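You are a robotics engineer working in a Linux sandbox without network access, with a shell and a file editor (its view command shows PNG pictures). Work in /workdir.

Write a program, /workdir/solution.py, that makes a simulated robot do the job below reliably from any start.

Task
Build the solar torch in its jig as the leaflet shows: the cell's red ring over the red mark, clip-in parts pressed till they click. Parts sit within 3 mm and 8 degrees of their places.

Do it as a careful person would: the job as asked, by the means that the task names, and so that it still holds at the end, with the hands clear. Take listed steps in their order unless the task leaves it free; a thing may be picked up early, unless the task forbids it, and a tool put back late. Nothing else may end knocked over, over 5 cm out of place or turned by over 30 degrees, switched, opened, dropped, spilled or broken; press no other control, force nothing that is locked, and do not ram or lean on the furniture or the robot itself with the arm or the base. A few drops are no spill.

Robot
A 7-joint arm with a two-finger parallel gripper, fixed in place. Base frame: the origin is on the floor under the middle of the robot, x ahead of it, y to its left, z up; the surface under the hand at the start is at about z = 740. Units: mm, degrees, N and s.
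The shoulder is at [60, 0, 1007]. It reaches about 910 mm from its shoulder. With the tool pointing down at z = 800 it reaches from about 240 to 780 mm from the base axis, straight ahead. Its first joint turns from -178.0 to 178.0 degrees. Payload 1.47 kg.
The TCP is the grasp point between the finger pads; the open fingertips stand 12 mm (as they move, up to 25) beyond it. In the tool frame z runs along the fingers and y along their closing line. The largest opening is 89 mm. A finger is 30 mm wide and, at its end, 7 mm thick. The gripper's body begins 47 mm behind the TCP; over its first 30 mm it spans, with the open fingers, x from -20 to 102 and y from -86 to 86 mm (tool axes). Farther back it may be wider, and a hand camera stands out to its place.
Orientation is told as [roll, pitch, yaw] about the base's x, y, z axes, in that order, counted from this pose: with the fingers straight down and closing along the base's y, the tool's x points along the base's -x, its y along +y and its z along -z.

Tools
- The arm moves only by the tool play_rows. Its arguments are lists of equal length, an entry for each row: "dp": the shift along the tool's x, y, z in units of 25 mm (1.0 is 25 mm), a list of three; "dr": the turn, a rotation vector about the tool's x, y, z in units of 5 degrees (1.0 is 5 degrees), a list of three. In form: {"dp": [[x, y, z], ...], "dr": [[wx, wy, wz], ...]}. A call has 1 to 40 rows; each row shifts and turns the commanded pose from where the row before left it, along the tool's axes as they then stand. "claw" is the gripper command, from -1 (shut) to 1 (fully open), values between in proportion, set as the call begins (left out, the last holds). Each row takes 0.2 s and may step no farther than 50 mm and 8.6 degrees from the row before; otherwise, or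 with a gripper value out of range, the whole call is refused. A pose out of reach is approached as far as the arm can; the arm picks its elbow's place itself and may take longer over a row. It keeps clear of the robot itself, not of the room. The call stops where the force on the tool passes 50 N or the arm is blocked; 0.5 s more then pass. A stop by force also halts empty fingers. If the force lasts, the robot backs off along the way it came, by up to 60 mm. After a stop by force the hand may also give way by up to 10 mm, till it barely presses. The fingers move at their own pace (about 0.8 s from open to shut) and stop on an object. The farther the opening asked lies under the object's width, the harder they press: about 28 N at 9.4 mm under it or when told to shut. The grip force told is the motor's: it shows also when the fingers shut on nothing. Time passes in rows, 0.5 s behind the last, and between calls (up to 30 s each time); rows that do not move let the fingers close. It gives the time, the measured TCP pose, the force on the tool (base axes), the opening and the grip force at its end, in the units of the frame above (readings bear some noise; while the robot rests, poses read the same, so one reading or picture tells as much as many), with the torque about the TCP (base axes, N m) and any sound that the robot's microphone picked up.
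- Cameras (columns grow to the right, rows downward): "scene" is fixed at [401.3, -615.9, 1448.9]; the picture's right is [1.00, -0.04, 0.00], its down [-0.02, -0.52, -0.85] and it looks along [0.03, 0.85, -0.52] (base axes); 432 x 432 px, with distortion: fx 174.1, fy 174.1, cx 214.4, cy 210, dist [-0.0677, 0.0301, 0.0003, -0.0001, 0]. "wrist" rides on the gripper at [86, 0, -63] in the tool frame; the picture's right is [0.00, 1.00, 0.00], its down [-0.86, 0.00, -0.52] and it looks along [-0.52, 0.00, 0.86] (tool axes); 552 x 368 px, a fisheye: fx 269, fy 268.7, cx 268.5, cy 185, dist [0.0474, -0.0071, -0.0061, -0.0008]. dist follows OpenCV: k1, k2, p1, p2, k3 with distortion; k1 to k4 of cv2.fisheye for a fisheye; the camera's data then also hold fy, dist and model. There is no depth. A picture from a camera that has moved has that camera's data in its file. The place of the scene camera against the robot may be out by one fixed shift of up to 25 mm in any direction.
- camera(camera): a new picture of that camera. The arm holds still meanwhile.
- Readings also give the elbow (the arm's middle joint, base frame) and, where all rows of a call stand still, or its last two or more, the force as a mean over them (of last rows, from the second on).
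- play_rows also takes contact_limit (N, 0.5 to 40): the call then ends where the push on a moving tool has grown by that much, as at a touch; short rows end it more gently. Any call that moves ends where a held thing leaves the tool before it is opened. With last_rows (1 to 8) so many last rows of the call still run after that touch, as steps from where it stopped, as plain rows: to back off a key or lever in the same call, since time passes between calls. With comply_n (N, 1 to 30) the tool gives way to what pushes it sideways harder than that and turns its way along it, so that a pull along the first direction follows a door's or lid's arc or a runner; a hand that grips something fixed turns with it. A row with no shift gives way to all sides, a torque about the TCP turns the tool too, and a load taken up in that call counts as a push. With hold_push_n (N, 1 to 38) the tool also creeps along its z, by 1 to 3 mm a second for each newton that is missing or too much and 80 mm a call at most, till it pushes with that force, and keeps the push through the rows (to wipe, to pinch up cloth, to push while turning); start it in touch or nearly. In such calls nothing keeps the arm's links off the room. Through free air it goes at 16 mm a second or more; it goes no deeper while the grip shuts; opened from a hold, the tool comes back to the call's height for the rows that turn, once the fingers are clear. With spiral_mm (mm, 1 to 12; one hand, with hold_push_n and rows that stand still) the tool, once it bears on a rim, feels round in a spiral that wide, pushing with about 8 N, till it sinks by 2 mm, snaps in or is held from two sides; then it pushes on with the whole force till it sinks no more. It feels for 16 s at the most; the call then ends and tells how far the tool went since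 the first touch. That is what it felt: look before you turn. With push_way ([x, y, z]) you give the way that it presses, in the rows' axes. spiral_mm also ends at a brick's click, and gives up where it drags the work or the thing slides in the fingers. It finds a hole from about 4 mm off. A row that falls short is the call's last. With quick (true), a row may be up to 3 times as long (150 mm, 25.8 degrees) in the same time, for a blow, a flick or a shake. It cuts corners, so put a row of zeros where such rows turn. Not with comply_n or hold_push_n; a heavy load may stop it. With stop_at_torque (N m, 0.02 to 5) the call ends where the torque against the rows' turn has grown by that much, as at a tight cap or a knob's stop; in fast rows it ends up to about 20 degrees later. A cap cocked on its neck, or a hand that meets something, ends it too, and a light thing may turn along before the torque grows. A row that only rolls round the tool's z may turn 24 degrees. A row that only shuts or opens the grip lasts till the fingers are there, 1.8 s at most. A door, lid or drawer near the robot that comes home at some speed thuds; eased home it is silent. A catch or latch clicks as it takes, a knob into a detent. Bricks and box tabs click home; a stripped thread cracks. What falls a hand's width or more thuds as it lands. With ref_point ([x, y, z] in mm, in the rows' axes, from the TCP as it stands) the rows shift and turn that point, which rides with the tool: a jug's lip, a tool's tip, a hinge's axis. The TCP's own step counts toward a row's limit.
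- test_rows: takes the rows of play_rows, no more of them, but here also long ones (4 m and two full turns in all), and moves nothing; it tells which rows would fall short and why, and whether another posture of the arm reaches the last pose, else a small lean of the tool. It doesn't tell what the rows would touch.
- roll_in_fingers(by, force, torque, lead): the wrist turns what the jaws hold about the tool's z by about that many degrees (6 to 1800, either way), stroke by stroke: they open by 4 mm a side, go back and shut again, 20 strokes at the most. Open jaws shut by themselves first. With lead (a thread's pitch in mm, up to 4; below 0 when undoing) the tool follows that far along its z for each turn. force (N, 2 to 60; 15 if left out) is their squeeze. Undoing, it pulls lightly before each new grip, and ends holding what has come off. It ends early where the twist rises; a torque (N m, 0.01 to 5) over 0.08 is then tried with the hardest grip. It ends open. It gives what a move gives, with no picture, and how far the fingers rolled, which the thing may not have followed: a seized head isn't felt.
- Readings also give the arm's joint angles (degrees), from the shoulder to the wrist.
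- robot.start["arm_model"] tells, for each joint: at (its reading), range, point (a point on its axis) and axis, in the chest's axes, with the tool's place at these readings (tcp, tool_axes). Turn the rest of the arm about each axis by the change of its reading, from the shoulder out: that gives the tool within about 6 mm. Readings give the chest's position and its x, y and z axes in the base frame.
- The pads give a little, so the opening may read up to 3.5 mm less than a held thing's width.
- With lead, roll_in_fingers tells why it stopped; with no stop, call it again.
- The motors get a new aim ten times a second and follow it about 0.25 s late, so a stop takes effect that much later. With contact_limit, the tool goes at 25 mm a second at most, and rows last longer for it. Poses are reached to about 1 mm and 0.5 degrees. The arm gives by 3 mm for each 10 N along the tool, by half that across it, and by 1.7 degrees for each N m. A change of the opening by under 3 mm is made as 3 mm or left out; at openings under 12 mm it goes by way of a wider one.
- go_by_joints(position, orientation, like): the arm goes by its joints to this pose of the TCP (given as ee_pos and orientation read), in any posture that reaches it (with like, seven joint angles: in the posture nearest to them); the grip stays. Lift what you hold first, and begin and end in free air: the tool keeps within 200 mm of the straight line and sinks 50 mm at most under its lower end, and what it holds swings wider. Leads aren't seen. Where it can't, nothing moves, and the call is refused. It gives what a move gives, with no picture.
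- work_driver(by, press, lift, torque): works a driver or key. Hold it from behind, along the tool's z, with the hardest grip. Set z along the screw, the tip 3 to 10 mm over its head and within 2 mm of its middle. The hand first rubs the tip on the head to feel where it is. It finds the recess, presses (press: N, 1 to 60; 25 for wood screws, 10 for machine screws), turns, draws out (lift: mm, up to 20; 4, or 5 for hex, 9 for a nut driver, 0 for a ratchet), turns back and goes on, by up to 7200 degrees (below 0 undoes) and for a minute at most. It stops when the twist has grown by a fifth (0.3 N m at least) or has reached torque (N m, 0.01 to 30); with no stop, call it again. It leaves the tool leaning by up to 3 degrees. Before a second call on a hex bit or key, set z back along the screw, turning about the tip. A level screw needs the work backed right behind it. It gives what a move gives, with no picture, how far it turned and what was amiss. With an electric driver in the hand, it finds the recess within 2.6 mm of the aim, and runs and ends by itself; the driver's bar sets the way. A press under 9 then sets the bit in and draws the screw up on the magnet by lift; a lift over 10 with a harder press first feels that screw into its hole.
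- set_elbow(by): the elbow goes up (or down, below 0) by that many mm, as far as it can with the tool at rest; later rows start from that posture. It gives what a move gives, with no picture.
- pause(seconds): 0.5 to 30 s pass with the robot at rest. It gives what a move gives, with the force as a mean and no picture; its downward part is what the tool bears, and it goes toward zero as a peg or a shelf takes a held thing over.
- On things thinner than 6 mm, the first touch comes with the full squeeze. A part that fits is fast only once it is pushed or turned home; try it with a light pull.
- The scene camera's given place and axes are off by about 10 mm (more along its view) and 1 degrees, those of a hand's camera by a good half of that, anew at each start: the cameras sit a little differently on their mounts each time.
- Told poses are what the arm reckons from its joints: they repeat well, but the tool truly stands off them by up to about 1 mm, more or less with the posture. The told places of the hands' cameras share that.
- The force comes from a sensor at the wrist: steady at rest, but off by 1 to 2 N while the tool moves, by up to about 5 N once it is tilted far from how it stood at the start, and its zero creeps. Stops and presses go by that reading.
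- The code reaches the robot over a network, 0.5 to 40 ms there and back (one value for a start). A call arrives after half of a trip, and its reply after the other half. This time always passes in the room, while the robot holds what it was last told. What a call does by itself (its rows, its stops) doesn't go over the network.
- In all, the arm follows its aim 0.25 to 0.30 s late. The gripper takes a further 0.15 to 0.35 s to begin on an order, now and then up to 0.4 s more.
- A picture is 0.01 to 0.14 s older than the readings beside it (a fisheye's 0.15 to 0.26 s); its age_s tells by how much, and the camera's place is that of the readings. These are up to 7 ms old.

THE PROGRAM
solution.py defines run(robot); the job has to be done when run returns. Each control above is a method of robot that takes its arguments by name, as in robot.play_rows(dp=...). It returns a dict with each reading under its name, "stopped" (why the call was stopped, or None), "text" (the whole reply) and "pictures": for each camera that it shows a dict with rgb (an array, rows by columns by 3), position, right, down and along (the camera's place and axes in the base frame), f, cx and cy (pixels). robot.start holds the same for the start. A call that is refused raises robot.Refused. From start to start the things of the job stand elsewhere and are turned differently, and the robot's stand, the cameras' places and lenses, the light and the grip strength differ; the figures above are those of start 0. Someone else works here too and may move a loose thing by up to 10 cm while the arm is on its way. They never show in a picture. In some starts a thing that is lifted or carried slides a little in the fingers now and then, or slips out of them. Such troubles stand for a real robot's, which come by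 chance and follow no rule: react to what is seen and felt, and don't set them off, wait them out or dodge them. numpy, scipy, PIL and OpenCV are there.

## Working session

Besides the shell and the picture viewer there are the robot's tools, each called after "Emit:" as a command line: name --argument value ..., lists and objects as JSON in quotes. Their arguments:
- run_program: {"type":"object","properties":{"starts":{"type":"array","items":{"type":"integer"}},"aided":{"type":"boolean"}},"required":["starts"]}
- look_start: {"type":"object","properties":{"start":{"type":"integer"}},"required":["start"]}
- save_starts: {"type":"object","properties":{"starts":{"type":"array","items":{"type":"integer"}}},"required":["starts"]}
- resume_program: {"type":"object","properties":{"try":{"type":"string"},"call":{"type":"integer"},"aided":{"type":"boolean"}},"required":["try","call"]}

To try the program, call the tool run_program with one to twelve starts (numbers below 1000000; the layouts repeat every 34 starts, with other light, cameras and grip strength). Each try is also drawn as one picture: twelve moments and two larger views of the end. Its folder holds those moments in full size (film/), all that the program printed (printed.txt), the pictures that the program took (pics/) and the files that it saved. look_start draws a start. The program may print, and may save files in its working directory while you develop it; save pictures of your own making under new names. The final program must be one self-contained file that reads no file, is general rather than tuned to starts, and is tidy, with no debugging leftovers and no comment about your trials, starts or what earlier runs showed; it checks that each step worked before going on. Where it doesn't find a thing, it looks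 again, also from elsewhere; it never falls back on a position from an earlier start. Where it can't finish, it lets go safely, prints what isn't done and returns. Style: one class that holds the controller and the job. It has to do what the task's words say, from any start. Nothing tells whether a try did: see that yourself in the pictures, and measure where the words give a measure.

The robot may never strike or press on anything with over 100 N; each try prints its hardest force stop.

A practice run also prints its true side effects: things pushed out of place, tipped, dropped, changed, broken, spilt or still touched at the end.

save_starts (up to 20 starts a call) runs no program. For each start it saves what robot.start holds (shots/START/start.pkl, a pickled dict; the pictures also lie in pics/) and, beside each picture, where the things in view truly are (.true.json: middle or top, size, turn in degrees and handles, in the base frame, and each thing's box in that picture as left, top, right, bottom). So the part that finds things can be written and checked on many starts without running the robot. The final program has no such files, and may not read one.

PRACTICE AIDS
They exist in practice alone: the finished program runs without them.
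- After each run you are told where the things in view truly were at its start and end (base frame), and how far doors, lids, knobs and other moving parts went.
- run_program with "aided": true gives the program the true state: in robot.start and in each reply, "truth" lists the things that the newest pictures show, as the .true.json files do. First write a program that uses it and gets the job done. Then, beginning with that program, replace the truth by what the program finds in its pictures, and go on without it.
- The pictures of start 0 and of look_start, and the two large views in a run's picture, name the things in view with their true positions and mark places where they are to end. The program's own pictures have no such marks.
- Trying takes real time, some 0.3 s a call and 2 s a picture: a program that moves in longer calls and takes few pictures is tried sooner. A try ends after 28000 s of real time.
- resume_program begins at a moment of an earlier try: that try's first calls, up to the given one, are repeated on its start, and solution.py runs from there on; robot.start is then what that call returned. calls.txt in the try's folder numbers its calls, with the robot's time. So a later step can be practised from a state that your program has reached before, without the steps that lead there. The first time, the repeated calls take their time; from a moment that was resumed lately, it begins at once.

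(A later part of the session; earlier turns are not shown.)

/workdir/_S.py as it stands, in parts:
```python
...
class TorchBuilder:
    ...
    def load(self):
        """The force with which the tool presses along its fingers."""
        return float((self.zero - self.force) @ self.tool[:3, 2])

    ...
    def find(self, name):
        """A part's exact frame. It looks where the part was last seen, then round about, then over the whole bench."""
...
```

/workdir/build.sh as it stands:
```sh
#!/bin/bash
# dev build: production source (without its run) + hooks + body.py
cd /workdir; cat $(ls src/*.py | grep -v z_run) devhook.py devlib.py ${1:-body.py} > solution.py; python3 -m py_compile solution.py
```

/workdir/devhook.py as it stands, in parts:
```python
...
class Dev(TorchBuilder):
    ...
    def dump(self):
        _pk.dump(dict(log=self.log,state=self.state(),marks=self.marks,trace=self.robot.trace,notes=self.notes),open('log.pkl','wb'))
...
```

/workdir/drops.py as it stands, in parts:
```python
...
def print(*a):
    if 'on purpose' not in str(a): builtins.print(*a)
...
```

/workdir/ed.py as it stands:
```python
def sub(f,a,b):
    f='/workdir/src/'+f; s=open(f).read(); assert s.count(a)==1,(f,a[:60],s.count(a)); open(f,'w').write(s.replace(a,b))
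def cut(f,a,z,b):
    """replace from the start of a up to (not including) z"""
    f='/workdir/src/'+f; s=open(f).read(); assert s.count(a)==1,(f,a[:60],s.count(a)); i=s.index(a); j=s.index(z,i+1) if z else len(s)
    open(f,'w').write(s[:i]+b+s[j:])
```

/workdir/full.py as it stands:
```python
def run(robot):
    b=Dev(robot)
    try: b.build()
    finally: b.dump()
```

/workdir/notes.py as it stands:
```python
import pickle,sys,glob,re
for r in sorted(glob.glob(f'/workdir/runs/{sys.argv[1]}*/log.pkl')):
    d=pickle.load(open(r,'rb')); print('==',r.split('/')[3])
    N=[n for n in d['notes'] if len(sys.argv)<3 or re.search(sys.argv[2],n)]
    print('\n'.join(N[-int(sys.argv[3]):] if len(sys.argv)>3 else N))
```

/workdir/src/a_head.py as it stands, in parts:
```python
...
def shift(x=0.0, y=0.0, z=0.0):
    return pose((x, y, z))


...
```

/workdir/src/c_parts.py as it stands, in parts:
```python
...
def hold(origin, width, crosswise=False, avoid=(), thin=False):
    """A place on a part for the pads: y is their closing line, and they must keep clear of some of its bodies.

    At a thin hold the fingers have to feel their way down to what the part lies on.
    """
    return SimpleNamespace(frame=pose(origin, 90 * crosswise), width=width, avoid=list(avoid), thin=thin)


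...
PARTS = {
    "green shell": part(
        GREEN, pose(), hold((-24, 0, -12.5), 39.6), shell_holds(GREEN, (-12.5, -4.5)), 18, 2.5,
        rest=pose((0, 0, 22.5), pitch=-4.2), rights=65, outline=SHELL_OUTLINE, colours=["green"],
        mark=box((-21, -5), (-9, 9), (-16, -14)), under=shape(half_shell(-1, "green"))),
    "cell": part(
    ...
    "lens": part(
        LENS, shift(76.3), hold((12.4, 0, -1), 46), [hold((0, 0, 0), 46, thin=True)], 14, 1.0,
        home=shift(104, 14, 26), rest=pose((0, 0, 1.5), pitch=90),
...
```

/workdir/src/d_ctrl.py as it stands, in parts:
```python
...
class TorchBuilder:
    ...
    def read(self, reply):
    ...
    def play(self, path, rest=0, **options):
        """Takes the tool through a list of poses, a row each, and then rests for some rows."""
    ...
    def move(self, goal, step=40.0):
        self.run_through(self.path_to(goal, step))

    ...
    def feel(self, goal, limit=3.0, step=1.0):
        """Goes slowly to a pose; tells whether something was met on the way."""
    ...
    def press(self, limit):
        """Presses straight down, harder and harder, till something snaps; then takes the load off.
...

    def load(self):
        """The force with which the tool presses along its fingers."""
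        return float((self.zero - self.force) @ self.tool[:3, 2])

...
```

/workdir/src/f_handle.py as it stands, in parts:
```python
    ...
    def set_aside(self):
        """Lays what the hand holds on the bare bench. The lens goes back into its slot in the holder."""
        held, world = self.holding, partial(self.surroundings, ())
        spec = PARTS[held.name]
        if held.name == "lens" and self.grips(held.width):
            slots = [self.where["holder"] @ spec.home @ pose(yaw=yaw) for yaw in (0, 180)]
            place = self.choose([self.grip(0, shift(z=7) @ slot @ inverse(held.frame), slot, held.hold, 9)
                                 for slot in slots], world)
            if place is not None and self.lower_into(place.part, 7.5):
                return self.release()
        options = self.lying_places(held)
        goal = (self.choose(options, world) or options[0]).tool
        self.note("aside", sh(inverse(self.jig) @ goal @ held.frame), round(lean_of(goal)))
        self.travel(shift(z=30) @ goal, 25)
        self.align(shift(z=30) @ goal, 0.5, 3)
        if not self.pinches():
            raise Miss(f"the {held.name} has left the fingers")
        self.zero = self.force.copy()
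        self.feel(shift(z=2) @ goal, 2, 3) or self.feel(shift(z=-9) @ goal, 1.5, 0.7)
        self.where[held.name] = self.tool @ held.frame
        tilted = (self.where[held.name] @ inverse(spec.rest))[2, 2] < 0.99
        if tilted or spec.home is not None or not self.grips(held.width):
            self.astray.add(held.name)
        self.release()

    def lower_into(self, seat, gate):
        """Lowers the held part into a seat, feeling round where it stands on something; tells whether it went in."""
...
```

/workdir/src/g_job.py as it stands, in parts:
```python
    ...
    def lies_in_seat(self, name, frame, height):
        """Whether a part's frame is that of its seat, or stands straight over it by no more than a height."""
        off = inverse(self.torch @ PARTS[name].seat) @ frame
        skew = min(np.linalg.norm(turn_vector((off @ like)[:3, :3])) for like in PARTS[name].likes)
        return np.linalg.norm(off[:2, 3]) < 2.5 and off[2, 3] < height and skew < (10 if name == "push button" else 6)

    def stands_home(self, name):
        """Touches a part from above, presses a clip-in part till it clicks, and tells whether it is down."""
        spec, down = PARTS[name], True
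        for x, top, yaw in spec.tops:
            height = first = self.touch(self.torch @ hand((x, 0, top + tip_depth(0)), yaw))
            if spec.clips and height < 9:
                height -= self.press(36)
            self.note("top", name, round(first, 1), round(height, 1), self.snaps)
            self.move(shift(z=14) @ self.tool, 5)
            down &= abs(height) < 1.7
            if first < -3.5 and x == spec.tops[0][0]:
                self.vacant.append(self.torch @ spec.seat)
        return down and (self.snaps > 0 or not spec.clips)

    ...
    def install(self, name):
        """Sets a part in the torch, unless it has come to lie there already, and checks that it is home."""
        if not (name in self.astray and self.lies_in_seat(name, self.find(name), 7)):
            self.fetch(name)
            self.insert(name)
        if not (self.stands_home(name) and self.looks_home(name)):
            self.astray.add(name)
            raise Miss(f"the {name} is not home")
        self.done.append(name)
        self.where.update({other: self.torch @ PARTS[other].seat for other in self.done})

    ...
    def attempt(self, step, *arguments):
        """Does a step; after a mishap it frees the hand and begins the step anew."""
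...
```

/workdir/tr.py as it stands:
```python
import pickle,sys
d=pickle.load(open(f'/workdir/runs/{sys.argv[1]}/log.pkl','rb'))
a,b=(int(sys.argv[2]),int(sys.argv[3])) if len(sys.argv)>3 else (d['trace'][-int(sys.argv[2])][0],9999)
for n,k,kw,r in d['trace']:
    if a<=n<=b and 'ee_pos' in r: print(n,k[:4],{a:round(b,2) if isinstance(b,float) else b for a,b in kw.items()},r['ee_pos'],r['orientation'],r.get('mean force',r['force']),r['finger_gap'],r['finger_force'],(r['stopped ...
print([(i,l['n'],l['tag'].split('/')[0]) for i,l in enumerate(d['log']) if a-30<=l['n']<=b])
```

```bash
cd /workdir && python3 notes.py 046 | cut -c1-170; python3 notes.py 044 "" | head -24| cut -c1-170
```

```text
== 046_start37
545 looked lens 0.79 (144.0 104.2 10.8 y179.0 p61.7 r0.0)
551 looked lens 0.78 (143.9 103.8 10.4 y176.8 p63.3 r0.0)
557 looked lens 0.78 (143.8 104.0 10.2 y-1.9 p-63.6 r0.0)
563 grip lens 2.5 24.2 False 46 58 (18.8 0.0 21.2 y0.0 p7.5 r-180.0) 56
567 last look (0.0 0.1 -0.1 y-0.0 p0.0 r0.0) 0.7
576 held lens 1.9 0.0 0.81
584 lowered 0 0 (-0.1 -0.8 10.6 y0.0 p0.1 r-0.1) -8.4 None
586 held lens 1.7 0.0 0.88
590 lowered 1 0 (1.3 -0.0 11.4 y-0.2 p-0.2 r-0.2) -7.4 None
592 held lens 1.8 0.0 0.85
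597 lowered -1 0 (-1.1 0.1 3.6 y-0.1 p0.2 r0.0) -15.4 None
603 looked lens 0.38 (120.8 115.0 26.0 y178.3 p-0.0 r0.0)
603 grip lens 2.5 0.2 True 46 58 (12.4 0.0 19.8 y-180.0 p-0.0 r180.0) 0
607 last look (3.1 -0.3 0.0 y0.0 p-0.0 r0.0) 0.67
613 !! Miss the fingers did not get hold of the lens
621 looked lens 0.53 (115.4 111.3 23.8 y179.8 p-3.8 r0.0)
627 looked lens 0.54 (115.0 111.6 22.9 y179.9 p-3.4 r0.0)
627 grip lens 2.5 0.3 True 46 58 (12.4 0.0 19.8 y-180.0 p-0.0 r180.0) 3
631 last look (0.4 -0.2 -0.0 y0.0 p0.0 r0.0) 0.33
639 held lens 3.0 0.0 0.36
644 lowered 0 0 (-0.2 0.3 1.1 y0.0 p0.1 r0.1) 0.4 None
652 top lens 3.4 3.4 0
656 top lens -0.5 -0.5 0
657 !! Miss the lens is not home
665 looked lens 0.74 (77.6 -0.2 42.6 y-4.9 p-1.4 r0.0)
670 top lens 3.2 3.2 0
674 top lens -0.5 -0.5 0
675 !! Miss the lens is not home
683 looked lens 0.75 (77.3 -0.0 42.3 y-4.9 p-1.4 r0.0)
688 top lens 3.3 3.3 0
692 top lens -0.7 -0.7 0
693 !! Miss the lens is not home
701 looked lens 0.73 (77.3 -0.1 43.0 y-5.3 p-1.9 r0.0)
707 looked lens 0.72 (77.4 -0.1 42.7 y-5.2 p-1.7 r0.0)
707 grip lens 2.5 21.6 False 46 58 (13.6 0.0 24.7 y180.0 p0.0 r-180.0) 2
711 last look (0.1 -0.2 -0.0 y0.0 p-0.0 r0.0) 0.51
722 held lens 3.9 0.0 0.45
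728 lowered 0 0 (0.1 0.2 8.3 y0.0 p-0.1 r0.2) -5.0 None
730 held lens 3.0 0.0 0.57
737 lowered 1 0 (0.9 -0.0 5.3 y0.0 p0.0 r0.2) -5.0 None
743 looked lens 0.68 (109.5 118.0 30.9 y-2.7 p-27.3 r0.0)
744 grip lens 2.5 1.1 True 46 58 (12.4 -0.0 19.8 y180.0 p0.0 r180.0) 27
748 last look (-1.2 -0.9 0.6 y-0.0 p-0.0 r0.0) 0.1
748 !! Miss the lens is no longer where it was
752 looked lens 0.44 (108.9 118.1 30.9 y-2.7 p-27.3 r0.0)
754 grip lens 2.5 1.8 True 46 58 (13.6 -5.1 19.2 y174.8 p-4.5 r166.9) 29
758 last look (-0.0 -1.0 0.0 y-0.0 p-0.0 r-0.0) 0.12
758 !! Miss the lens is no longer where it was
== 044_start43
907 looked lens 0.86 (96.5 53.2 5.7 y81.1 p-73.8 r0.0)
913 looked lens 0.81 (96.2 53.3 5.6 y92.7 p-73.7 r0.0)
949 grip lens -0.4 26.8 False 46 58 (27.8 0.0 6.7 y0.0 p45.0 r-180.0) 29
953 last look (-0.1 -0.8 0.3 y-0.0 p0.0 r-0.0) 1.0
962 held lens 0.4 0.0 0.77
966 lowered 0 0 (0.2 0.2 10.7 y-0.1 p-0.0 r-0.0) -25.1 None
968 held lens 0.6 0.0 0.84
973 lowered 1 0 (1.0 0.3 10.6 y-0.1 p-0.0 r-0.0) -25.2 None
975 held lens 0.6 0.0 0.88
981 lowered -1 0 (-0.9 0.1 9.7 y0.1 p-0.0 r0.0) -26.1 None
983 held lens 0.5 0.0 0.87
986 lowered 0 1 (-0.4 0.7 9.8 y0.0 p0.1 r0.1) -26.0 None
988 held lens 0.6 0.0 0.83
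992 lowered 0 -1 (-0.5 -0.6 9.6 y-0.2 p0.2 r0.0) -26.2 None
994 held lens 0.6 0.0 0.78
1000 lowered 2 0 (2.5 0.2 10.6 y-0.2 p0.2 r0.0) -25.2 None
1002 held lens 0.6 0.0 0.85
1006 lowered -2 0 (-2.1 -0.2 10.0 y-0.2 p0.2 r-0.1) -25.8 None
1008 held lens 0.4 0.0 0.88
1014 lowered 3 0 (3.1 0.5 10.7 y-0.0 p0.1 r0.4) -25.1 None
1016 held lens 0.6 0.0 0.85
1020 lowered -3 0 (-2.7 0.5 10.2 y-0.1 p0.3 r0.0) -25.7 None
1021 aside (-60.0 -112.0 20.4 y180.0 p-44.7 r-0.0) 0
```

```bash
cd /workdir && cat devhook.py devlib.py | cut -c1-220; python3 - <<'E'
import pickle
d=pickle.load(open('/workdir/runs/046_start37/log.pkl','rb')); print({k:v[0] for k,v in d['marks'].items()})
E
python3 tr.py 046_start37 640 657 | cut -c1-200
```

```text
import pickle as _pk, sys as _sys, os as _os
class _Counting:
    def __init__(s,r,n=0): s.r=r; s.n=n; s.start=r.start; s.Refused=r.Refused; s.trace=[]
    def __getattr__(s,k):
        f=getattr(s.r,k)
        def g(**kw):
            d=f(**kw); s.n+=1
            if k!='camera': s.trace.append((s.n,k,{a:b for a,b in kw.items() if a not in('dp','dr')},{a:b for a,b in d.items() if a not in('pictures','truth')}))
            return d
        return g
class Dev(TorchBuilder):
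    log=None
    def __init__(self,robot):
        super().__init__(_Counting(robot)); self.log=[]; self.notes=[]; self.truth={}; self.marks={}
    def look(self):
        d=self.robot.camera(camera="wrist"); p=d["pictures"]["wrist"]
        tag=getattr(self,'tag',None) or '/'.join(_sys._getframe(k).f_code.co_name for k in (2,1))
        self.log.append(dict(tag=tag,pic=p,pos=self.tool[:3,3].copy(),gap=self.gap,truth=d.get('truth'),mount=self.mount.copy(),t=self.reply['time'],n=self.robot.n))
        self.truth={**self.truth,**{t['name']:t for t in d.get('truth') or []}}
        return self.wrist_view(p,self.tool[:3,3],self.gap)
    def state(self):
        import copy
        return copy.deepcopy({k:v for k,v in self.__dict__.items() if k not in('robot','log','marks','reply','views','notes')})
    def mark(self,name):
        self.marks[name]=(self.robot.n,self.state()); print('MARK',name,self.robot.n,'t',self.reply['time'])
    def restore(self,run,name):
        n,st=_pk.load(open(f'/workdir/runs/{run}/log.pkl','rb'))['marks'][name]
        self.__dict__.update(st); self.robot.n=n
    def note(self,*w):
        self.notes.append(f"{self.robot.n} "+' '.join(str(x) for x in w))
    def attempt(self,step,*a):
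        def logged(*a):
            try: return step(*a)
            except Trouble as e: self.note('!!',type(e).__name__,e); raise
        r=super().attempt(logged,*a)
        self.marks[a[0] if a and isinstance(a[0],str) else step.__name__]=(self.robot.n,self.state()); return r
    def say(self,what,ref=None):
        f=self.tool if ref is None else inverse(ref)@self.tool
        y,l=yaw_and_lean(f); extra=[w for w in self.reply['text'].split('\n') if 'heard' in w or 'stopp' in w]
        print(self.robot.n,what,f[:3,3].round(2),'yaw',round(y,2),'lean',l[:2].round(2),'F',(self.force-self.zero).round(1),'gap',self.gap,*extra)
    def dump(self):
        _pk.dump(dict(log=self.log,state=self.state(),marks=self.marks,trace=self.robot.trace,notes=self.notes),open('log.pkl','wb'))
def sh(f): return '(%.1f %.1f %.1f y%.1f p%.1f r%.1f)'%(*f[:3,3],heading(f),-np.degrees(np.arcsin(f[2,0])),np.degrees(np.arctan2(f[2,1],f[2,2])))
np.set_printoptions(suppress=True,precision=2)

{}
640 play {'contact_limit': 3.0} [90.4, -508.1, 816.9] [0.4, -0.1, -179.6] [0.33, 0.43, -0.07] 45.3 27.6  
641 play {} [90.6, -508.2, 816.8] [-0.1, 0.0, -179.1] [0.1, 0.41, -0.42] 45.3 27.0  
642 play {} [89.5, -508.0, 816.6] [-0.1, 0.0, -179.4] [0.28, 0.47, -0.44] 45.3 28.8  
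643 play {'contact_limit': 3.0} [90.2, -508.4, 803.4] [-0.2, 0.0, -179.4] [0.8, 0.9, 0.0] 45.3 28.4 stopped in row 16: the force on the tool changed by as much as was ask 
644 play {} [90.0, -508.5, 803.8] [0.1, 0.1, -179.2] [1.9, 0.41, 0.34] 45.3 27.9  
645 play {} [89.8, -508.1, 804.1] [0.6, 0.2, -179.2] [2.93, 0.26, 0.4] 45.3 27.3  
646 play {'claw': 0.24} [89.8, -508.1, 804.0] [0.6, 0.2, -178.7] [1.02, 0.36, 0.01] 54.9 0.1  
647 play {} [89.1, -508.3, 839.1] [0.6, 0.2, -178.7] [0.49, 0.55, -0.2] 54.9 0.0  
648 play {'claw': -1.0} [89.1, -508.3, 839.1] [0.6, 0.2, -178.5] [0.45, 0.42, -0.18] 0.0 19.9  
649 play {} [89.0, -507.9, 846.5] [0.0, 0.0, 0.9] [0.44, 0.47, -0.26] 0.0 19.9  
650 play {} [89.8, -508.4, 846.9] [0.0, -0.1, 0.8] [0.12, 0.44, -0.11] 0.0 19.5  
651 play {'contact_limit': 3.0} [90.2, -508.6, 829.9] [0.0, -0.1, 0.8] [0.3, 0.4, 0.7] 0.0 21.5 stopped in row 20: the force on the tool changed by as much as was ask 
652 play {} [90.2, -508.7, 830.0] [0.0, -0.1, 0.8] [0.29, 0.48, 0.47] 0.0 21.9  
653 play {} [90.3, -508.3, 843.8] [0.0, -0.1, 0.8] [0.21, 0.59, -0.47] 0.0 19.7  
654 play {} [134.2, -507.7, 832.8] [0.3, 0.0, 91.0] [0.28, 0.51, -0.16] 0.0 20.1  
655 play {'contact_limit': 3.0} [134.0, -508.0, 811.9] [0.0, 0.0, 90.7] [0.4, 0.1, -0.1] 0.0 20.1 stopped in row 24: the force on the tool changed by as much as was ask 
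656 play {} [133.9, -507.9, 811.9] [0.0, 0.0, 90.7] [0.64, 0.28, -0.26] 0.0 20.4  
657 play {} [133.9, -507.6, 825.9] [0.0, 0.0, 90.7] [0.43, 0.49, -0.18] 0.0 20.4  
[(15, 617, 'view_of'), (16, 619, 'view_of'), (17, 621, 'view_of'), (18, 623, 'view_of'), (19, 625, 'view_of'), (20, 627, 'view_of'), (21, 631, 'pick'), (22, 639, 'check_held')]
```

```bash
cd /workdir && python3 - <<'E'
from ed import *
sub('d_ctrl.py','''    def load(self):''','''    def rub(self):
        """Rubs to and fro with a light push, which frees a part that stands cocked; returns how far the tool has sunk."""
        start = self.tool
        self.play([shift(z=-1.2) @ start @ shift(x) for x in (0, -2, -4, -6, -3, 0, 2, 4, 2, 0)], 2)
        self.move(shift(z=3) @ start)
        self.feel(shift(z=-6) @ start)
        return start[2, 3] - self.tool[2, 3]

    def load(self):''')
sub('g_job.py','''                height -= self.press(36)
''','''                height -= self.press(36)
            elif name == "lens" and top > 20 and 1.7 < height < 5:
                height -= self.rub()
''')
sub('g_job.py','''        if not (name in self.astray and self.lies_in_seat(name, self.find(name), 7)):
''','''        if not (name in self.astray and self.lies_in_seat(name, self.find(name), 7 if PARTS[name].clips else 1.7)):
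''')
sub('f_handle.py','''self.lower_into(place.part, 7.5):
                return''','''self.lower_into(place.part, 7.5):
                self.astray.add(held.name)
                return''')
E
cat > body.py <<'E'
def run(robot):
    b=Dev(robot); b.__dict__.update(_pk.load(open('/workdir/runs/046_start37/log.pkl','rb'))['state']); b.read(robot.start); b.aim=b.tool.copy(); b.opening=55; b.holding=None; b.notes=[]
    try: print(b.stands_home('lens')); print(b.notes)
    finally: b.dump()
E
./build.sh body.py
```

```text
(no output)
```

Emit:
resume_program --try "046_start37" --call 647 --aided true

```text
start 37: the program ran to its end; ended at 1318 s after 15 calls; force stops 0; side effects: none; picture: runs/047_start37/film.png
truly, at the start (base frame, mm): green torch shell middle [384.0, -478.0, 751.0], turned -86.0 degrees; switch board middle [169.0, -634.0, 769.0], turned 178.0 degrees; reflector cup middle [194.0, -448.0, 753.0], turned 4.0 degrees; torch lens middle [60.0, -622.0, 766.0], turned 178.0 degrees; torch cell middle [240.0, -591.0, 758.0], turned -2.0 degrees; yellow torch shell middle [-30.0, -625.0, 753.0], turned -75.0 degrees; narrow solar panel middle [238.0, -638.0, 764.0], turned 178.0 degrees; mirror disc middle [486.0, -472.0, 748.0], turned -180.0 degrees; lantern globe middle [568.0, -472.0, 777.0], turned 180.0 degrees; light bar middle [504.0, -567.0, 769.0], turned -180.0 degrees; lamp core middle [643.0, -472.0, 759.0], turned -172.0 degrees; light bar middle [546.0, -567.0, 769.0], turned -180.0 degrees; light bar middle [588.0, -567.0, 769.0], turned -180.0 degrees; light bar holder middle [567.0, -567.0, 749.0], turned -180.0 degrees; light bar middle [630.0, -567.0, 769.0], turned -180.0 degrees; thumb bolt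 middle [501.0, -673.0, 814.0], turned -180.0 degrees
truly, at the end (base frame, mm): green torch shell middle [177.0, -508.0, 768.0], turned 180.0 degrees; switch board middle [162.0, -508.0, 786.0], turned 180.0 degrees; reflector cup middle [120.0, -508.0, 780.0], turned 180.0 degrees; torch lens middle [99.0, -506.0, 783.0], turned 173.0 degrees; torch cell middle [217.0, -508.0, 774.0], turned -180.0 degrees; yellow torch shell middle [-30.0, -625.0, 753.0], turned -75.0 degrees; narrow solar panel middle [238.0, -637.0, 764.0], turned 177.0 degrees; push button middle [220.0, -347.0, 745.0], turned 12.0 degrees; torch parts holder middle [164.0, -612.0, 759.0], turned 177.0 degrees; blue terminal block middle [-129.0, -502.0, 755.0], turned 180.0 degrees; relay middle [-130.0, -557.0, 761.0], turned 180.0 degrees; capacitor middle [-130.0, -612.0, 765.0], turned -180.0 degrees; torch leaflet middle [80.0, -824.0, 873.0], turned 180.0 degrees; yellow fuse middle [-179.0, -502.0, 755.0], turned 180.0 degrees; grey terminal block middle [-179.0, -557.0, 755.0], turned 180.0 degrees; component holder middle [-180.0, -557.0, 746.0], turned -180.0 degrees
False
['9 top lens 3.2 3.2 0', '14 top lens -0.7 -0.7 0']
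```

```bash
cd /workdir && python3 - <<'E'
from ed import *
cut('d_ctrl.py','    def rub(self):','    def load(self):','')
sub('g_job.py','''            elif name == "lens" and top > 20 and 1.7 < height < 5:
                height -= self.rub()
''','')
sub('c_parts.py','hold((12.4, 0, -1), 46), [hold','hold((12.4, 0, -1), 46, thin=True), [hold')
E
cat > body.py <<'E'
def run(robot):
    b=Dev(robot); b.__dict__.update(_pk.load(open('/workdir/runs/046_start37/log.pkl','rb'))['state']); b.read(robot.start); b.aim=b.tool.copy(); b.opening=55; b.holding=None; b.notes=[]; b.failed=[]; b.vacant=[]
    b.astray.add('lens'); b.where['lens']=b.torch@PARTS['lens'].seat
    try: b.attempt(b.install,'lens')
    finally: print('\n'.join(b.notes)); b.dump()
E
./build.sh body.py
```

```text
(no output)
```

Emit:
resume_program --try "046_start37" --call 647 --aided true

```text
start 37: the program ran to its end; ended at 1390 s after 50 calls; force stops 0; side effects: none; picture: runs/048_start37/film.png
truly, at the start (base frame, mm): green torch shell middle [384.0, -478.0, 751.0], turned -86.0 degrees; switch board middle [169.0, -634.0, 769.0], turned 178.0 degrees; reflector cup middle [194.0, -448.0, 753.0], turned 4.0 degrees; torch lens middle [60.0, -622.0, 766.0], turned 178.0 degrees; torch cell middle [240.0, -591.0, 758.0], turned -2.0 degrees; yellow torch shell middle [-30.0, -625.0, 753.0], turned -75.0 degrees; narrow solar panel middle [238.0, -638.0, 764.0], turned 178.0 degrees; mirror disc middle [486.0, -472.0, 748.0], turned -180.0 degrees; lantern globe middle [568.0, -472.0, 777.0], turned 180.0 degrees; light bar middle [504.0, -567.0, 769.0], turned -180.0 degrees; lamp core middle [643.0, -472.0, 759.0], turned -172.0 degrees; light bar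 middle [546.0, -567.0, 769.0], turned -180.0 degrees; light bar middle [588.0, -567.0, 769.0], turned -180.0 degrees; light bar holder middle [567.0, -567.0, 749.0], turned -180.0 degrees; light bar middle [630.0, -567.0, 769.0], turned -180.0 degrees; thumb bolt middle [501.0, -673.0, 814.0], turned -180.0 degrees
truly, at the end (base frame, mm): green torch shell middle [177.0, -507.0, 768.0], turned -179.0 degrees; switch board middle [162.0, -508.0, 786.0], turned -179.0 degrees; reflector cup middle [120.0, -508.0, 780.0], turned -179.0 degrees; torch lens middle [101.0, -509.0, 780.0], turned -179.0 degrees; torch cell middle [217.0, -507.0, 774.0], turned -179.0 degrees; yellow torch shell middle [-30.0, -625.0, 753.0], turned -75.0 degrees; narrow solar panel middle [238.0, -637.0, 764.0], turned 177.0 degrees; push button middle [220.0, -347.0, 745.0], turned 12.0 degrees; torch parts holder middle [164.0, -612.0, 759.0], turned 177.0 degrees; blue terminal block middle [-129.0, -502.0, 755.0], turned 180.0 degrees; torch leaflet middle [80.0, -824.0, 873.0], turned 180.0 degrees; relay middle [-130.0, -557.0, 761.0], turned 180.0 degrees; mirror disc middle [486.0, -472.0, 748.0], turned -180.0 degrees; capacitor middle [-130.0, -612.0, 765.0], turned -180.0 degrees; light bar middle [504.0, -567.0, 769.0], turned -180.0 degrees; thumb bolt middle [501.0, -673.0, 814.0], turned -180.0 degrees
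8 looked lens 0.75 (77.6 -0.2 42.9 y-4.1 p-1.5 r0.0)
14 looked lens 0.77 (77.5 -0.1 42.7 y-4.8 p-1.1 r0.0)
14 grip lens 2.0 0.2 True 46 58 (12.5 0.0 22.7 y180.0 p-0.0 r180.0) 1
18 last look (-0.4 0.0 0.0 y-0.0 p0.0 r0.0) 0.49
27 held lens 0.6 0.0 0.62
31 lowered 0 0 (0.4 -0.2 2.8 y0.0 p-0.4 r0.0) -0.1 None
41 top lens -0.3 -0.3 0
46 top lens -0.4 -0.4 0
50 torch (-0.4 0.3 40.0 y0.8 p-0.0 r0.0) 0.86
50 seated lens (0.7 -0.5 -0.0 y0.3 p-0.5 r-0.0) 0.89
```

```bash
cd /workdir && cp -r src src_bak_048 && ./build.sh full.py
```

```text
(no output)
```

Emit:
run_program --starts '[77,90,52,59,65,54]' --aided true

```text
start 77: the program ran to its end; ended at 719 s after 361 calls; force stops 0; side effects: none; picture: runs/049_start77/film.png
truly, at the start (base frame, mm): green torch shell middle [628.0, 264.0, 751.0], turned 5.0 degrees; switch board middle [689.0, 81.0, 769.0], turned -84.0 degrees; reflector cup middle [604.0, 28.0, 760.0], turned -180.0 degrees; torch lens middle [692.0, -28.0, 766.0], turned -84.0 degrees; torch cell middle [638.0, 146.0, 758.0], turned 96.0 degrees; yellow torch shell middle [544.0, -119.0, 753.0], turned -17.0 degrees; narrow solar panel middle [684.0, 151.0, 764.0], turned -84.0 degrees; mirror disc middle [522.0, 386.0, 748.0], turned -90.0 degrees
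truly, at the end (base frame, mm): green torch shell middle [557.0, 78.0, 768.0], turned -90.0 degrees; reflector cup middle [557.0, 20.0, 780.0], turned -90.0 degrees; torch lens middle [557.0, 1.0, 780.0], turned 90.0 degrees; yellow torch shell middle [557.0, 78.0, 793.0], turned -90.0 degrees; narrow solar panel middle [557.0, 115.0, 799.0], turned -90.0 degrees; push button middle [557.0, 63.0, 802.0], turned -170.0 degrees; torch parts holder middle [670.0, 74.0, 759.0], turned -84.0 degrees; torch leaflet middle [866.0, 69.0, 873.0], turned -93.0 degrees; blue terminal block middle [552.0, -229.0, 755.0], turned -90.0 degrees; relay middle [607.0, -229.0, 761.0], turned -90.0 degrees; mirror disc middle [522.0, 386.0, 748.0], turned -90.0 degrees; capacitor middle [662.0, -229.0, 765.0], turned -90.0 degrees; light bar middle [617.0, 405.0, 769.0], turned -90.0 degrees; thumb bolt middle [723.0, 402.0, 814.0], turned -90.0 degrees; yellow fuse middle [552.0, -279.0, 755.0], turned -90.0 degrees; grey terminal block middle [607.0, -279.0, 755.0], turned -90.0 degrees
The torch is built.

start 90: the program ran to its end; ended at 722 s after 506 calls; force stops 0; side effects: none; picture: runs/049_start90/film.png
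truly, at the start (base frame, mm): green torch shell middle [607.0, 341.0, 751.0], turned 14.0 degrees; switch board middle [756.0, 133.0, 769.0], turned -88.0 degrees; reflector cup middle [671.0, 84.0, 757.0], turned 154.0 degrees; torch lens middle [751.0, 24.0, 766.0], turned -88.0 degrees; torch cell middle [710.0, 202.0, 758.0], turned 92.0 degrees; yellow torch shell middle [584.0, -44.0, 753.0], turned 1.0 degrees; narrow solar panel middle [756.0, 203.0, 764.0], turned -88.0 degrees; blue terminal block middle [602.0, -179.0, 755.0], turned -90.0 degrees; yellow fuse middle [602.0, -229.0, 755.0], turned -90.0 degrees; relay middle [657.0, -179.0, 761.0], turned -90.0 degrees; green terminal block middle [602.0, -279.0, 755.0], turned 90.0 degrees; grey terminal block middle [657.0, -229.0, 755.0], turned -90.0 degrees; component holder middle [657.0, -229.0, 746.0], turned -90.0 degrees; capacitor middle [712.0, -179.0, 765.0], turned -90.0 degrees; relay middle [657.0, -279.0, 761.0], turned 90.0 degrees; capacitor middle [712.0, -229.0, 765.0], turned 90.0 degrees
truly, at the end (base frame, mm): green torch shell middle [608.0, 127.0, 768.0], turned -90.0 degrees; switch board middle [608.0, 113.0, 786.0], turned -90.0 degrees; reflector cup middle [496.0, 114.0, 753.0], turned -132.0 degrees; torch lens middle [751.0, 24.0, 766.0], turned -88.0 degrees; torch cell middle [608.0, 167.0, 774.0], turned -89.0 degrees; yellow torch shell middle [584.0, -44.0, 753.0], turned 1.0 degrees; narrow solar panel middle [756.0, 203.0, 764.0], turned -88.0 degrees; push button middle [713.0, -77.0, 745.0], turned -71.0 degrees; mirror disc middle [572.0, 436.0, 748.0], turned -90.0 degrees; lantern globe middle [572.0, 518.0, 777.0], turned -90.0 degrees; torch parts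 holder middle [736.0, 128.0, 759.0], turned -88.0 degrees; thumb bolt middle [773.0, 452.0, 814.0], turned -90.0 degrees; light bar holder middle [667.0, 518.0, 749.0], turned -90.0 degrees; thumb bolt middle [773.0, 504.0, 814.0], turned -90.0 degrees; lamp core middle [572.0, 593.0, 759.0], turned -82.0 degrees; bolt holder middle [772.0, 528.0, 756.0], turned -90.0 degrees
Stopped: the reflector could not be turned for the torch. Not fitted: reflector, lens, yellow shell, solar panel, push button.

start 52: the program ran to its end; ended at 1008 s after 479 calls; force stops 0; side effects: none; picture: runs/049_start52/film.png
truly, at the start (base frame, mm): green torch shell middle [534.0, 248.0, 751.0], turned -3.0 degrees; switch board middle [697.0, 74.0, 769.0], turned -87.0 degrees; reflector cup middle [567.0, 105.0, 761.0], turned -110.0 degrees; torch lens middle [693.0, -35.0, 766.0], turned -87.0 degrees; torch cell middle [649.0, 142.0, 758.0], turned 93.0 degrees; yellow torch shell middle [521.0, -119.0, 753.0], turned -17.0 degrees; narrow solar panel middle [696.0, 144.0, 764.0], turned -87.0 degrees; push button middle [679.0, 301.0, 745.0], turned -151.0 degrees; torch parts holder middle [677.0, 68.0, 759.0], turned -87.0 degrees; mirror disc middle [522.0, 386.0, 748.0], turned -90.0 degrees; light bar middle [617.0, 405.0, 769.0], turned -90.0 degrees; thumb bolt middle [723.0, 402.0, 814.0], turned -90.0 degrees; blue terminal block middle [552.0, -229.0, 755.0], turned -90.0 degrees
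truly, at the end (base frame, mm): green torch shell middle [557.0, 77.0, 768.0], turned -90.0 degrees; torch lens middle [557.0, 1.0, 780.0], turned 90.0 degrees; yellow torch shell middle [557.0, 77.0, 793.0], turned -90.0 degrees; narrow solar panel middle [557.0, 114.0, 799.0], turned -90.0 degrees; push button middle [557.0, 63.0, 802.0], turned 88.0 degrees; torch parts holder middle [677.0, 68.0, 759.0], turned -88.0 degrees; torch leaflet middle [868.0, 98.0, 873.0], turned -86.0 degrees; blue terminal block middle [552.0, -229.0, 755.0], turned -90.0 degrees; relay middle [607.0, -229.0, 761.0], turned -90.0 degrees; mirror disc middle [522.0, 386.0, 748.0], turned -90.0 degrees; capacitor middle [662.0, -229.0, 765.0], turned -90.0 degrees; light bar middle [617.0, 405.0, 769.0], turned -90.0 degrees; thumb bolt middle [723.0, 402.0, 814.0], turned -90.0 degrees; yellow fuse middle [552.0, -279.0, 755.0], turned -90.0 degrees; grey terminal block middle [607.0, -279.0, 755.0], turned -90.0 degrees; light bar middle [617.0, 447.0, 769.0], turned -90.0 degrees
Trying again: stopped in row 8: the held thing left the tool; the commanded pose is now the measured one.
Trying again: the solar panel met something over its seat.
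Trying again: the solar panel is not home.
Trying again: the fingers did not get hold of the solar panel.
The torch is built.

start 59: the program ran to its end; ended at 890 s after 417 calls; force stops 0; side effects: none; picture: runs/049_start59/film.png
truly, at the start (base frame, mm): green torch shell middle [620.0, 406.0, 751.0], turned -5.0 degrees; switch board middle [741.0, 183.0, 769.0], turned -91.0 degrees; reflector cup middle [589.0, 209.0, 761.0], turned 22.0 degrees; torch cell middle [697.0, 254.0, 758.0], turned 89.0 degrees; yellow torch shell middle [692.0, -25.0, 753.0], turned -21.0 degrees; narrow solar panel middle [744.0, 253.0, 764.0], turned -91.0 degrees; mirror disc middle [572.0, 486.0, 748.0], turned -90.0 degrees; lantern globe middle [572.0, 568.0, 777.0], turned -90.0 degrees; light bar middle [667.0, 505.0, 769.0], turned -90.0 degrees; light bar middle [667.0, 547.0, 769.0], turned -90.0 degrees
truly, at the end (base frame, mm): green torch shell middle [607.0, 177.0, 768.0], turned -90.0 degrees; yellow torch shell middle [607.0, 177.0, 793.0], turned -90.0 degrees; narrow solar panel middle [607.0, 214.0, 799.0], turned -89.0 degrees; push button middle [607.0, 163.0, 802.0], turned -26.0 degrees; torch parts holder middle [721.0, 178.0, 759.0], turned -91.0 degrees; torch leaflet middle [933.0, 157.0, 873.0], turned -90.0 degrees; relay middle [657.0, -129.0, 761.0], turned -90.0 degrees; mirror disc middle [572.0, 486.0, 748.0], turned -90.0 degrees; light bar middle [667.0, 505.0, 769.0], turned -90.0 degrees; thumb bolt middle [773.0, 502.0, 814.0], turned -90.0 degrees; component holder middle [657.0, -179.0, 746.0], turned -90.0 degrees; light bar middle [667.0, 547.0, 769.0], turned -90.0 degrees; lantern globe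 middle [572.0, 568.0, 777.0], turned -90.0 degrees; thumb bolt middle [773.0, 554.0, 814.0], turned -90.0 degrees; light bar holder middle [667.0, 568.0, 749.0], turned -90.0 degrees; light bar middle [667.0, 589.0, 769.0], turned -90.0 degrees
Trying again: stopped in row 5: the held thing left the tool; the commanded pose is now the measured one.
Trying again: stopped in row 8: the held thing left the tool; the commanded pose is now the measured one.
The torch is built.

start 65: the program ran to its end; ended at 668 s after 334 calls; force stops 0; side effects: none; picture: runs/049_start65/film.png
truly, at the start (base frame, mm): green torch shell middle [557.0, 210.0, 751.0], turned 8.0 degrees; switch board middle [785.0, -14.0, 769.0], turned -83.0 degrees; reflector cup middle [683.0, 25.0, 753.0], turned -65.0 degrees; torch lens middle [790.0, -123.0, 766.0], turned -83.0 degrees; torch cell middle [732.0, 50.0, 758.0], turned 97.0 degrees; yellow torch shell middle [525.0, -171.0, 753.0], turned 10.0 degrees; narrow solar panel middle [778.0, 56.0, 764.0], turned -83.0 degrees; blue terminal block middle [602.0, -279.0, 755.0], turned -90.0 degrees
truly, at the end (base frame, mm): green torch shell middle [607.0, 28.0, 768.0], turned -90.0 degrees; yellow torch shell middle [607.0, 28.0, 793.0], turned -90.0 degrees; narrow solar panel middle [607.0, 65.0, 799.0], turned -89.0 degrees; push button middle [607.0, 14.0, 802.0], turned 79.0 degrees; torch parts holder middle [765.0, -21.0, 759.0], turned -83.0 degrees; torch leaflet middle [941.0, 28.0, 873.0], turned -90.0 degrees; mirror disc middle [572.0, 336.0, 748.0], turned -90.0 degrees; light bar middle [667.0, 355.0, 769.0], turned -90.0 degrees; thumb bolt middle [773.0, 352.0, 814.0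], turned -90.0 degrees; light bar middle [667.0, 397.0, 769.0], turned -90.0 degrees; component holder middle [657.0, -329.0, 746.0], turned -90.0 degrees; lantern globe middle [572.0, 418.0, 777.0], turned -90.0 degrees; thumb bolt middle [773.0, 404.0, 814.0], turned -90.0 degrees; light bar holder middle [667.0, 418.0, 749.0], turned -90.0 degrees; light bar middle [667.0, 439.0, 769.0], turned -90.0 degrees
The torch is built.

start 54: the program ran to its end; ended at 664 s after 340 calls; force stops 0; side effects: none; picture: runs/049_start54/film.png
truly, at the start (base frame, mm): green torch shell middle [634.0, 159.0, 751.0], turned 2.0 degrees; switch board middle [769.0, -71.0, 769.0], turned -92.0 degrees; reflector cup middle [661.0, 6.0, 753.0], turned -45.0 degrees; torch lens middle [758.0, -179.0, 766.0], turned -92.0 degrees; torch cell middle [727.0, 1.0, 758.0], turned 88.0 degrees; yellow torch shell middle [451.0, -119.0, 753.0], turned -6.0 degrees; narrow solar panel middle [773.0, -1.0, 764.0], turned -92.0 degrees; push button middle [700.0, 77.0, 745.0], turned -171.0 degrees; blue terminal block middle [602.0, -329.0, 755.0], turned -90.0 degrees; yellow fuse middle [602.0, -379.0, 755.0], turned -90.0 degrees; green terminal block middle [602.0, -430.0, 755.0], turned 90.0 degrees; relay middle [657.0, -330.0, 761.0], turned -90.0 degrees; grey terminal block middle [657.0, -379.0, 755.0], turned -90.0 degrees; component holder middle [657.0, -380.0, 746.0], turned -90.0 degrees; relay middle [657.0, -430.0, 761.0], turned 90.0 degrees
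truly, at the end (base frame, mm): green torch shell middle [608.0, -22.0, 768.0], turned -90.0 degrees; yellow torch shell middle [608.0, -22.0, 793.0], turned -90.0 degrees; narrow solar panel middle [608.0, 15.0, 799.0], turned -89.0 degrees; push button middle [608.0, -37.0, 802.0], turned 99.0 degrees; torch parts holder middle [749.0, -75.0, 759.0], turned -92.0 degrees; torch leaflet middle [935.0, -15.0, 873.0], turned -93.0 degrees; relay middle [657.0, -330.0, 761.0], turned -90.0 degrees; mirror disc middle [572.0, 286.0, 748.0], turned -90.0 degrees; light bar middle [667.0, 304.0, 769.0], turned -90.0 degrees; thumb bolt middle [773.0, 301.0, 814.0], turned -90.0 degrees; light bar middle [667.0, 346.0, 769.0], turned -90.0 degrees; component holder middle [657.0, -380.0, 746.0], turned -90.0 degrees; lantern globe middle [572.0, 368.0, 777.0], turned -90.0 degrees; thumb bolt middle [773.0, 353.0, 814.0], turned -90.0 degrees; light bar holder middle [667.0, 367.0, 749.0], turned -90.0 degrees; light bar middle [667.0, 388.0, 769.0], turned -90.0 degrees
The torch is built.
```

```bash
cd /workdir && python3 notes.py 049_start90 "reflector|aside|last|!!" | cut -c1-150; python3 notes.py 049_start52 "" | tail -42 | head -34 | cut -c1-150
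```

```text
== 049_start90
31 looked reflector 0.83 (42.9 62.3 5.3 y-115.0 p80.2 r0.0)
41 grip reflector 1.9 31.6 False 16 28 (-45.5 0.0 7.2 y-180.0 p45.0 r180.0) 48
45 last look (-0.4 0.0 0.3 y-2.2 p1.5 r14.9) 0.86
53 aside (-0.0 -112.0 43.9 y-0.0 p0.4 r0.0) 45
71 last look (0.1 0.1 -0.0 y-0.0 p-0.0 r-0.0) 0.92
93 last look (-0.2 -0.6 0.0 y0.1 p-0.0 r0.0) 0.92
128 last look (0.2 -0.4 0.0 y0.1 p-0.0 r0.0) 0.95
155 looked reflector 0.9 (17.2 -110.3 1.4 y2.9 p89.6 r0.0)
161 looked reflector 0.86 (17.1 -110.4 1.6 y0.1 p89.4 r0.0)
203 grip reflector 1.9 31.1 False 16 28 (-45.5 -0.0 7.2 y180.0 p45.0 r-180.0) 44
207 last look (0.5 -0.2 -0.3 y-0.2 p1.7 r169.9) 0.88
215 aside (0.0 -112.0 44.0 y-0.0 p-0.1 r0.0) 45
227 looked reflector 0.93 (14.4 -112.6 1.5 y66.5 p89.6 r0.0)
278 grip reflector 1.9 31.0 False 16 28 (-45.5 0.0 7.2 y180.0 p45.0 r-180.0) 45
282 last look (-0.9 0.0 0.6 y-0.9 p0.2 r79.2) 0.95
288 aside (-0.0 -112.0 44.0 y-0.0 p0.1 r0.0) 45
303 looked reflector 0.92 (14.4 -113.7 1.3 y42.4 p89.3 r0.0)
351 grip reflector 1.9 31.0 False 16 28 (-45.5 0.0 7.2 y-180.0 p45.0 r180.0) 46
355 last look (-0.7 -0.2 0.2 y-1.2 p-0.1 r57.9) 0.91
362 aside (0.0 -112.0 44.5 y-0.0 p-0.2 r-0.0) 45
374 looked reflector 0.91 (13.0 -111.1 1.5 y76.6 p89.6 r0.0)
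437 grip reflector 1.9 31.0 False 16 28 (-45.5 0.0 7.2 y180.0 p45.0 r-180.0) 45
441 last look (-0.8 -0.1 0.2 y-0.6 p0.0 r56.4) 0.96
449 aside (0.0 -112.0 43.4 y-0.0 p0.0 r-0.0) 45
461 looked reflector 0.91 (13.4 -112.0 1.4 y101.6 p89.4 r0.0)
488 grip reflector 1.9 31.0 False 16 28 (-45.5 0.0 7.2 y180.0 p45.0 r-180.0) 45
492 last look (-1.1 -0.4 0.1 y-0.9 p0.3 r73.9) 0.95
498 aside (-0.0 -112.0 44.6 y-0.0 p-0.3 r0.0) 45
503 !! Trouble the reflector could not be turned for the torch
256 last look (-1.5 -0.1 0.0 y-0.0 p-0.0 r0.0) 0.45
267 held lens 0.8 0.0 0.54
273 lowered 0 0 (-0.3 -0.0 4.1 y-0.1 p-0.2 r0.1) 0.4 None
282 top lens -0.1 -0.1 0
287 top lens -0.4 -0.4 0
291 torch (-0.2 0.8 40.0 y0.3 p-0.0 r0.0) 0.84
291 seated lens (0.2 0.1 -0.1 y0.1 p0.4 r0.0) 0.86
293 looked yellow shell 0.63 (197.0 -36.3 0.0 y73.2 p-0.0 r0.0)
293 grip yellow shell 2.5 0.0 True 39.6 51.6 (-10.0 0.0 27.1 y-0.0 p-0.0 r180.0) 0
297 last look (-0.4 0.1 0.0 y-0.0 p-0.0 r0.0) 0.58
309 held yellow shell 0.7 0.4 0.69
316 lowered 0 0 (-0.6 0.2 5.8 y0.2 p0.1 r0.1) 9.3 None
331 top yellow shell 0.7 -0.4 1
335 torch (-0.2 1.0 40.0 y0.3 p-0.0 r0.0) 0.61
335 seated yellow shell (-0.3 -0.1 -0.2 y0.1 p-1.0 r-0.4) 0.78
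337 looked solar panel 0.53 (-70.3 143.8 14.0 y172.6 p-0.0 r0.0)
339 looked solar panel 0.43 (-71.0 143.3 14.0 y172.8 p-0.0 r0.0)
351 looked solar panel 0.72 (-66.8 143.3 22.0 y172.7 p0.2 r0.1)
351 grip solar panel 2.5 0.3 True 26 38 (0.0 -0.0 27.6 y-0.0 p-0.0 r-180.0) 0
355 last look (1.0 0.3 -0.0 y-0.2 p0.0 r-0.0) 0.74
367 held solar panel 0.8 0.0 0.71
369 !! Miss the solar panel met something over its seat
377 looked solar panel 0.68 (-37.2 2.9 59.3 y-0.5 p-1.0 r1.3)
389 top solar panel 1.5 0.7 0
390 !! Miss the solar panel is not home
398 looked solar panel 0.85 (-37.3 3.6 57.4 y-0.3 p0.1 r2.9)
404 looked solar panel 0.86 (-37.1 3.6 57.1 y-0.4 p0.3 r2.7)
404 grip solar panel 1.9 0.5 True 26 38 (-0.0 0.1 27.6 y-0.0 p0.0 r180.0) 3
408 last look (0.6 -0.1 0.0 y0.0 p0.0 r-0.0) 0.67
418 !! Miss the fingers did not get hold of the solar panel
426 looked solar panel 0.72 (-37.3 -0.2 57.7 y1.1 p0.3 r-0.8)
438 top solar panel 1.0 -0.0 1
442 torch (-0.8 -0.4 40.0 y0.2 p-0.0 r0.0) 0.38
442 seated solar panel (0.7 -1.5 0.0 y0.5 p0.3 r-0.1) 0.97
```

```bash
cd /workdir && python3 notes.py 049_start77 "reflector|aside|!!" | cut -c1-150;  python3 notes.py 03 "grip reflector .* False|aside.* [3-7][0-9]$" | grep -B1 -v == | grep -v '^--'| cut -c1-150 | head -50; grep -n "def other_grips" -A22 src_bak_037/f_handle.py;  grep -n "def set_aside" -A32 src_bak_037/f_handle.py
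```

```text
== 049_start77
31 looked reflector 0.81 (49.6 43.3 8.1 y-89.5 p72.0 r0.0)
38 grip reflector 1.9 28.5 False 16 28 (-38.2 0.0 18.0 y-180.0 p15.0 r-180.0) 58
50 aside (0.0 -112.0 25.5 y-0.0 p-15.2 r-0.0) 30
159 looked reflector 0.86 (-5.6 -114.6 19.6 y-5.2 p-32.1 r0.0)
165 looked reflector 0.89 (-5.7 -114.5 19.8 y-5.3 p-32.1 r0.0)
166 grip reflector 2.5 1.3 True 45.6 57.6 (0.0 -0.0 19.9 y-0.0 p0.0 r-180.0) 32
180 held reflector 0.6 0.5 0.9
193 top reflector -0.7 -0.7 0
197 seated reflector (-0.2 0.1 -0.1 y-0.0 p0.1 r0.0) 0.81
== 030_start0

== 030_start13

== 030_start15

== 030_start16

== 030_start17

== 030_start18

== 030_start19

== 030_start20

== 030_start21

== 030_start22

== 031_start17

== 031_start18

== 031_start19

== 031_start21

== 032_start23

== 032_start24

== 032_start25

== 032_start26

== 032_start27

== 032_start28

== 032_start29

== 032_start30

== 032_start31

== 032_start32

== 032_start33

68:    def other_grips(self, name, frame):
69-        """Slanted and off-centre grips at any hold. The part then has to be laid down and taken again."""
70-        spec, grips = PARTS[name], []
71-        for like, (number, hold), slant in product(spec.likes, enumerate(spec.holds), range(-75, 90, 15)):
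72-            square = frame @ like @ hold.frame @ hand((0, 0, 0), 0, slant)
73-            if lean_of(square) > LEAN + 1:
74-                continue
75-            unturned = max(0, lean_of(spec.rest @ inverse(frame @ like) @ square) - LEAN)
76-            rise = 2.9 * (name == "solar panel")
77-            for side, offset, spare in product((0, 180), (0, -6, 6, -11, 11), (12, 6)):
78-                tool = square @ pose(yaw=side) @ shift(offset, 0, OVERLAP - rise - tip_depth(hold.width))
79-                if not overreach(tool):
80-                    cost = 20 + number + unturned / 5 + abs(offset) / 10 + 3 * abs(tool[2, 1])
81-                    grips.append(self.grip(cost, tool, frame @ like, hold, spare, deeper=rise))
82-        return grips
83-
84-    def plan_grip(self, name, frame, *left_out):
85-        """The best grip for a part, were some other things out of the way."""
86-        world = partial(self.surroundings, (name, *left_out))
87-        best = self.choose(self.direct_grips(name, frame), world)
88-        if name != "lens" and (best is None or best.merit < ENOUGH_ROOM - 1):
89-            best = self.choose(self.other_grips(name, frame), world, best)
90-        if best is None:
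188:    def set_aside(self):
189-        """Lays what the hand holds on the bare bench, as near to the way it rests as the hand can lean.
190-
191-        The lens goes back into its slot in the holder.
192-        """
193-        held, spot = self.holding, self.free_spot()
194-        spec, hold_at, options = PARTS[held.name], hold((0, 0, 0), held.width), []
195-        for yaw in heading(self.jig) + np.array([0, 180, 45, 135, 225, 315]):
196-            tool = pose(yaw=yaw) @ spec.rest @ inverse(held.frame)
197-            tool = pose(spot, rotation=turn(-unit(yaw_and_lean(tool)[1]) * max(0, lean_of(tool) - LEAN))) @ tool
198-            bottom = min(lowest(spec.figure.bulk, tool @ held.frame), lowest(fingers(held.width).solids, tool))
199-            options.append(self.grip(len(options) // 2, shift(z=self.table + 3 - bottom) @ tool, pose(), hold_at, 9))
200-        goal = (self.choose(options, partial(self.surroundings, ())) or options[0]).tool
201-        if held.name == "lens":
202-            goal = within_reach(shift(z=3) @ self.where["holder"] @ spec.home @ inverse(held.frame))
203-        self.travel(shift(z=30) @ goal, 25)
204-        self.align(shift(z=30) @ goal, 0.5, 3)
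205-        if not self.pinches():
206-            raise Miss(f"the {held.name} has left the fingers")
207-        self.zero = self.force.copy()
208-        self.feel(shift(z=2) @ goal, 2, 3) or self.feel(shift(z=-9) @ goal, 1.5, 0.7)
209-        self.where[held.name] = self.tool @ held.frame
210-        tilted = (self.where[held.name] @ inverse(spec.rest))[2, 2] < 0.99
211-        if tilted or held.name in ("cell", "switch board", "solar panel") or not self.grips(held.width):
212-            self.astray.add(held.name)
213-        self.release()
214-
215-    def take(self, name):
216-        """Finds a part and picks it up, after putting aside a loose part that leaves the fingers no room."""
217-        grip = self.plan_grip(name, self.find(name))
218-        for other in LOOSE:
219-            if grip.merit < 1 and other != name and other in self.where and other not in self.done:
220-                if self.plan_grip(name, self.where[name], other).merit > grip.merit + 0.7:
```

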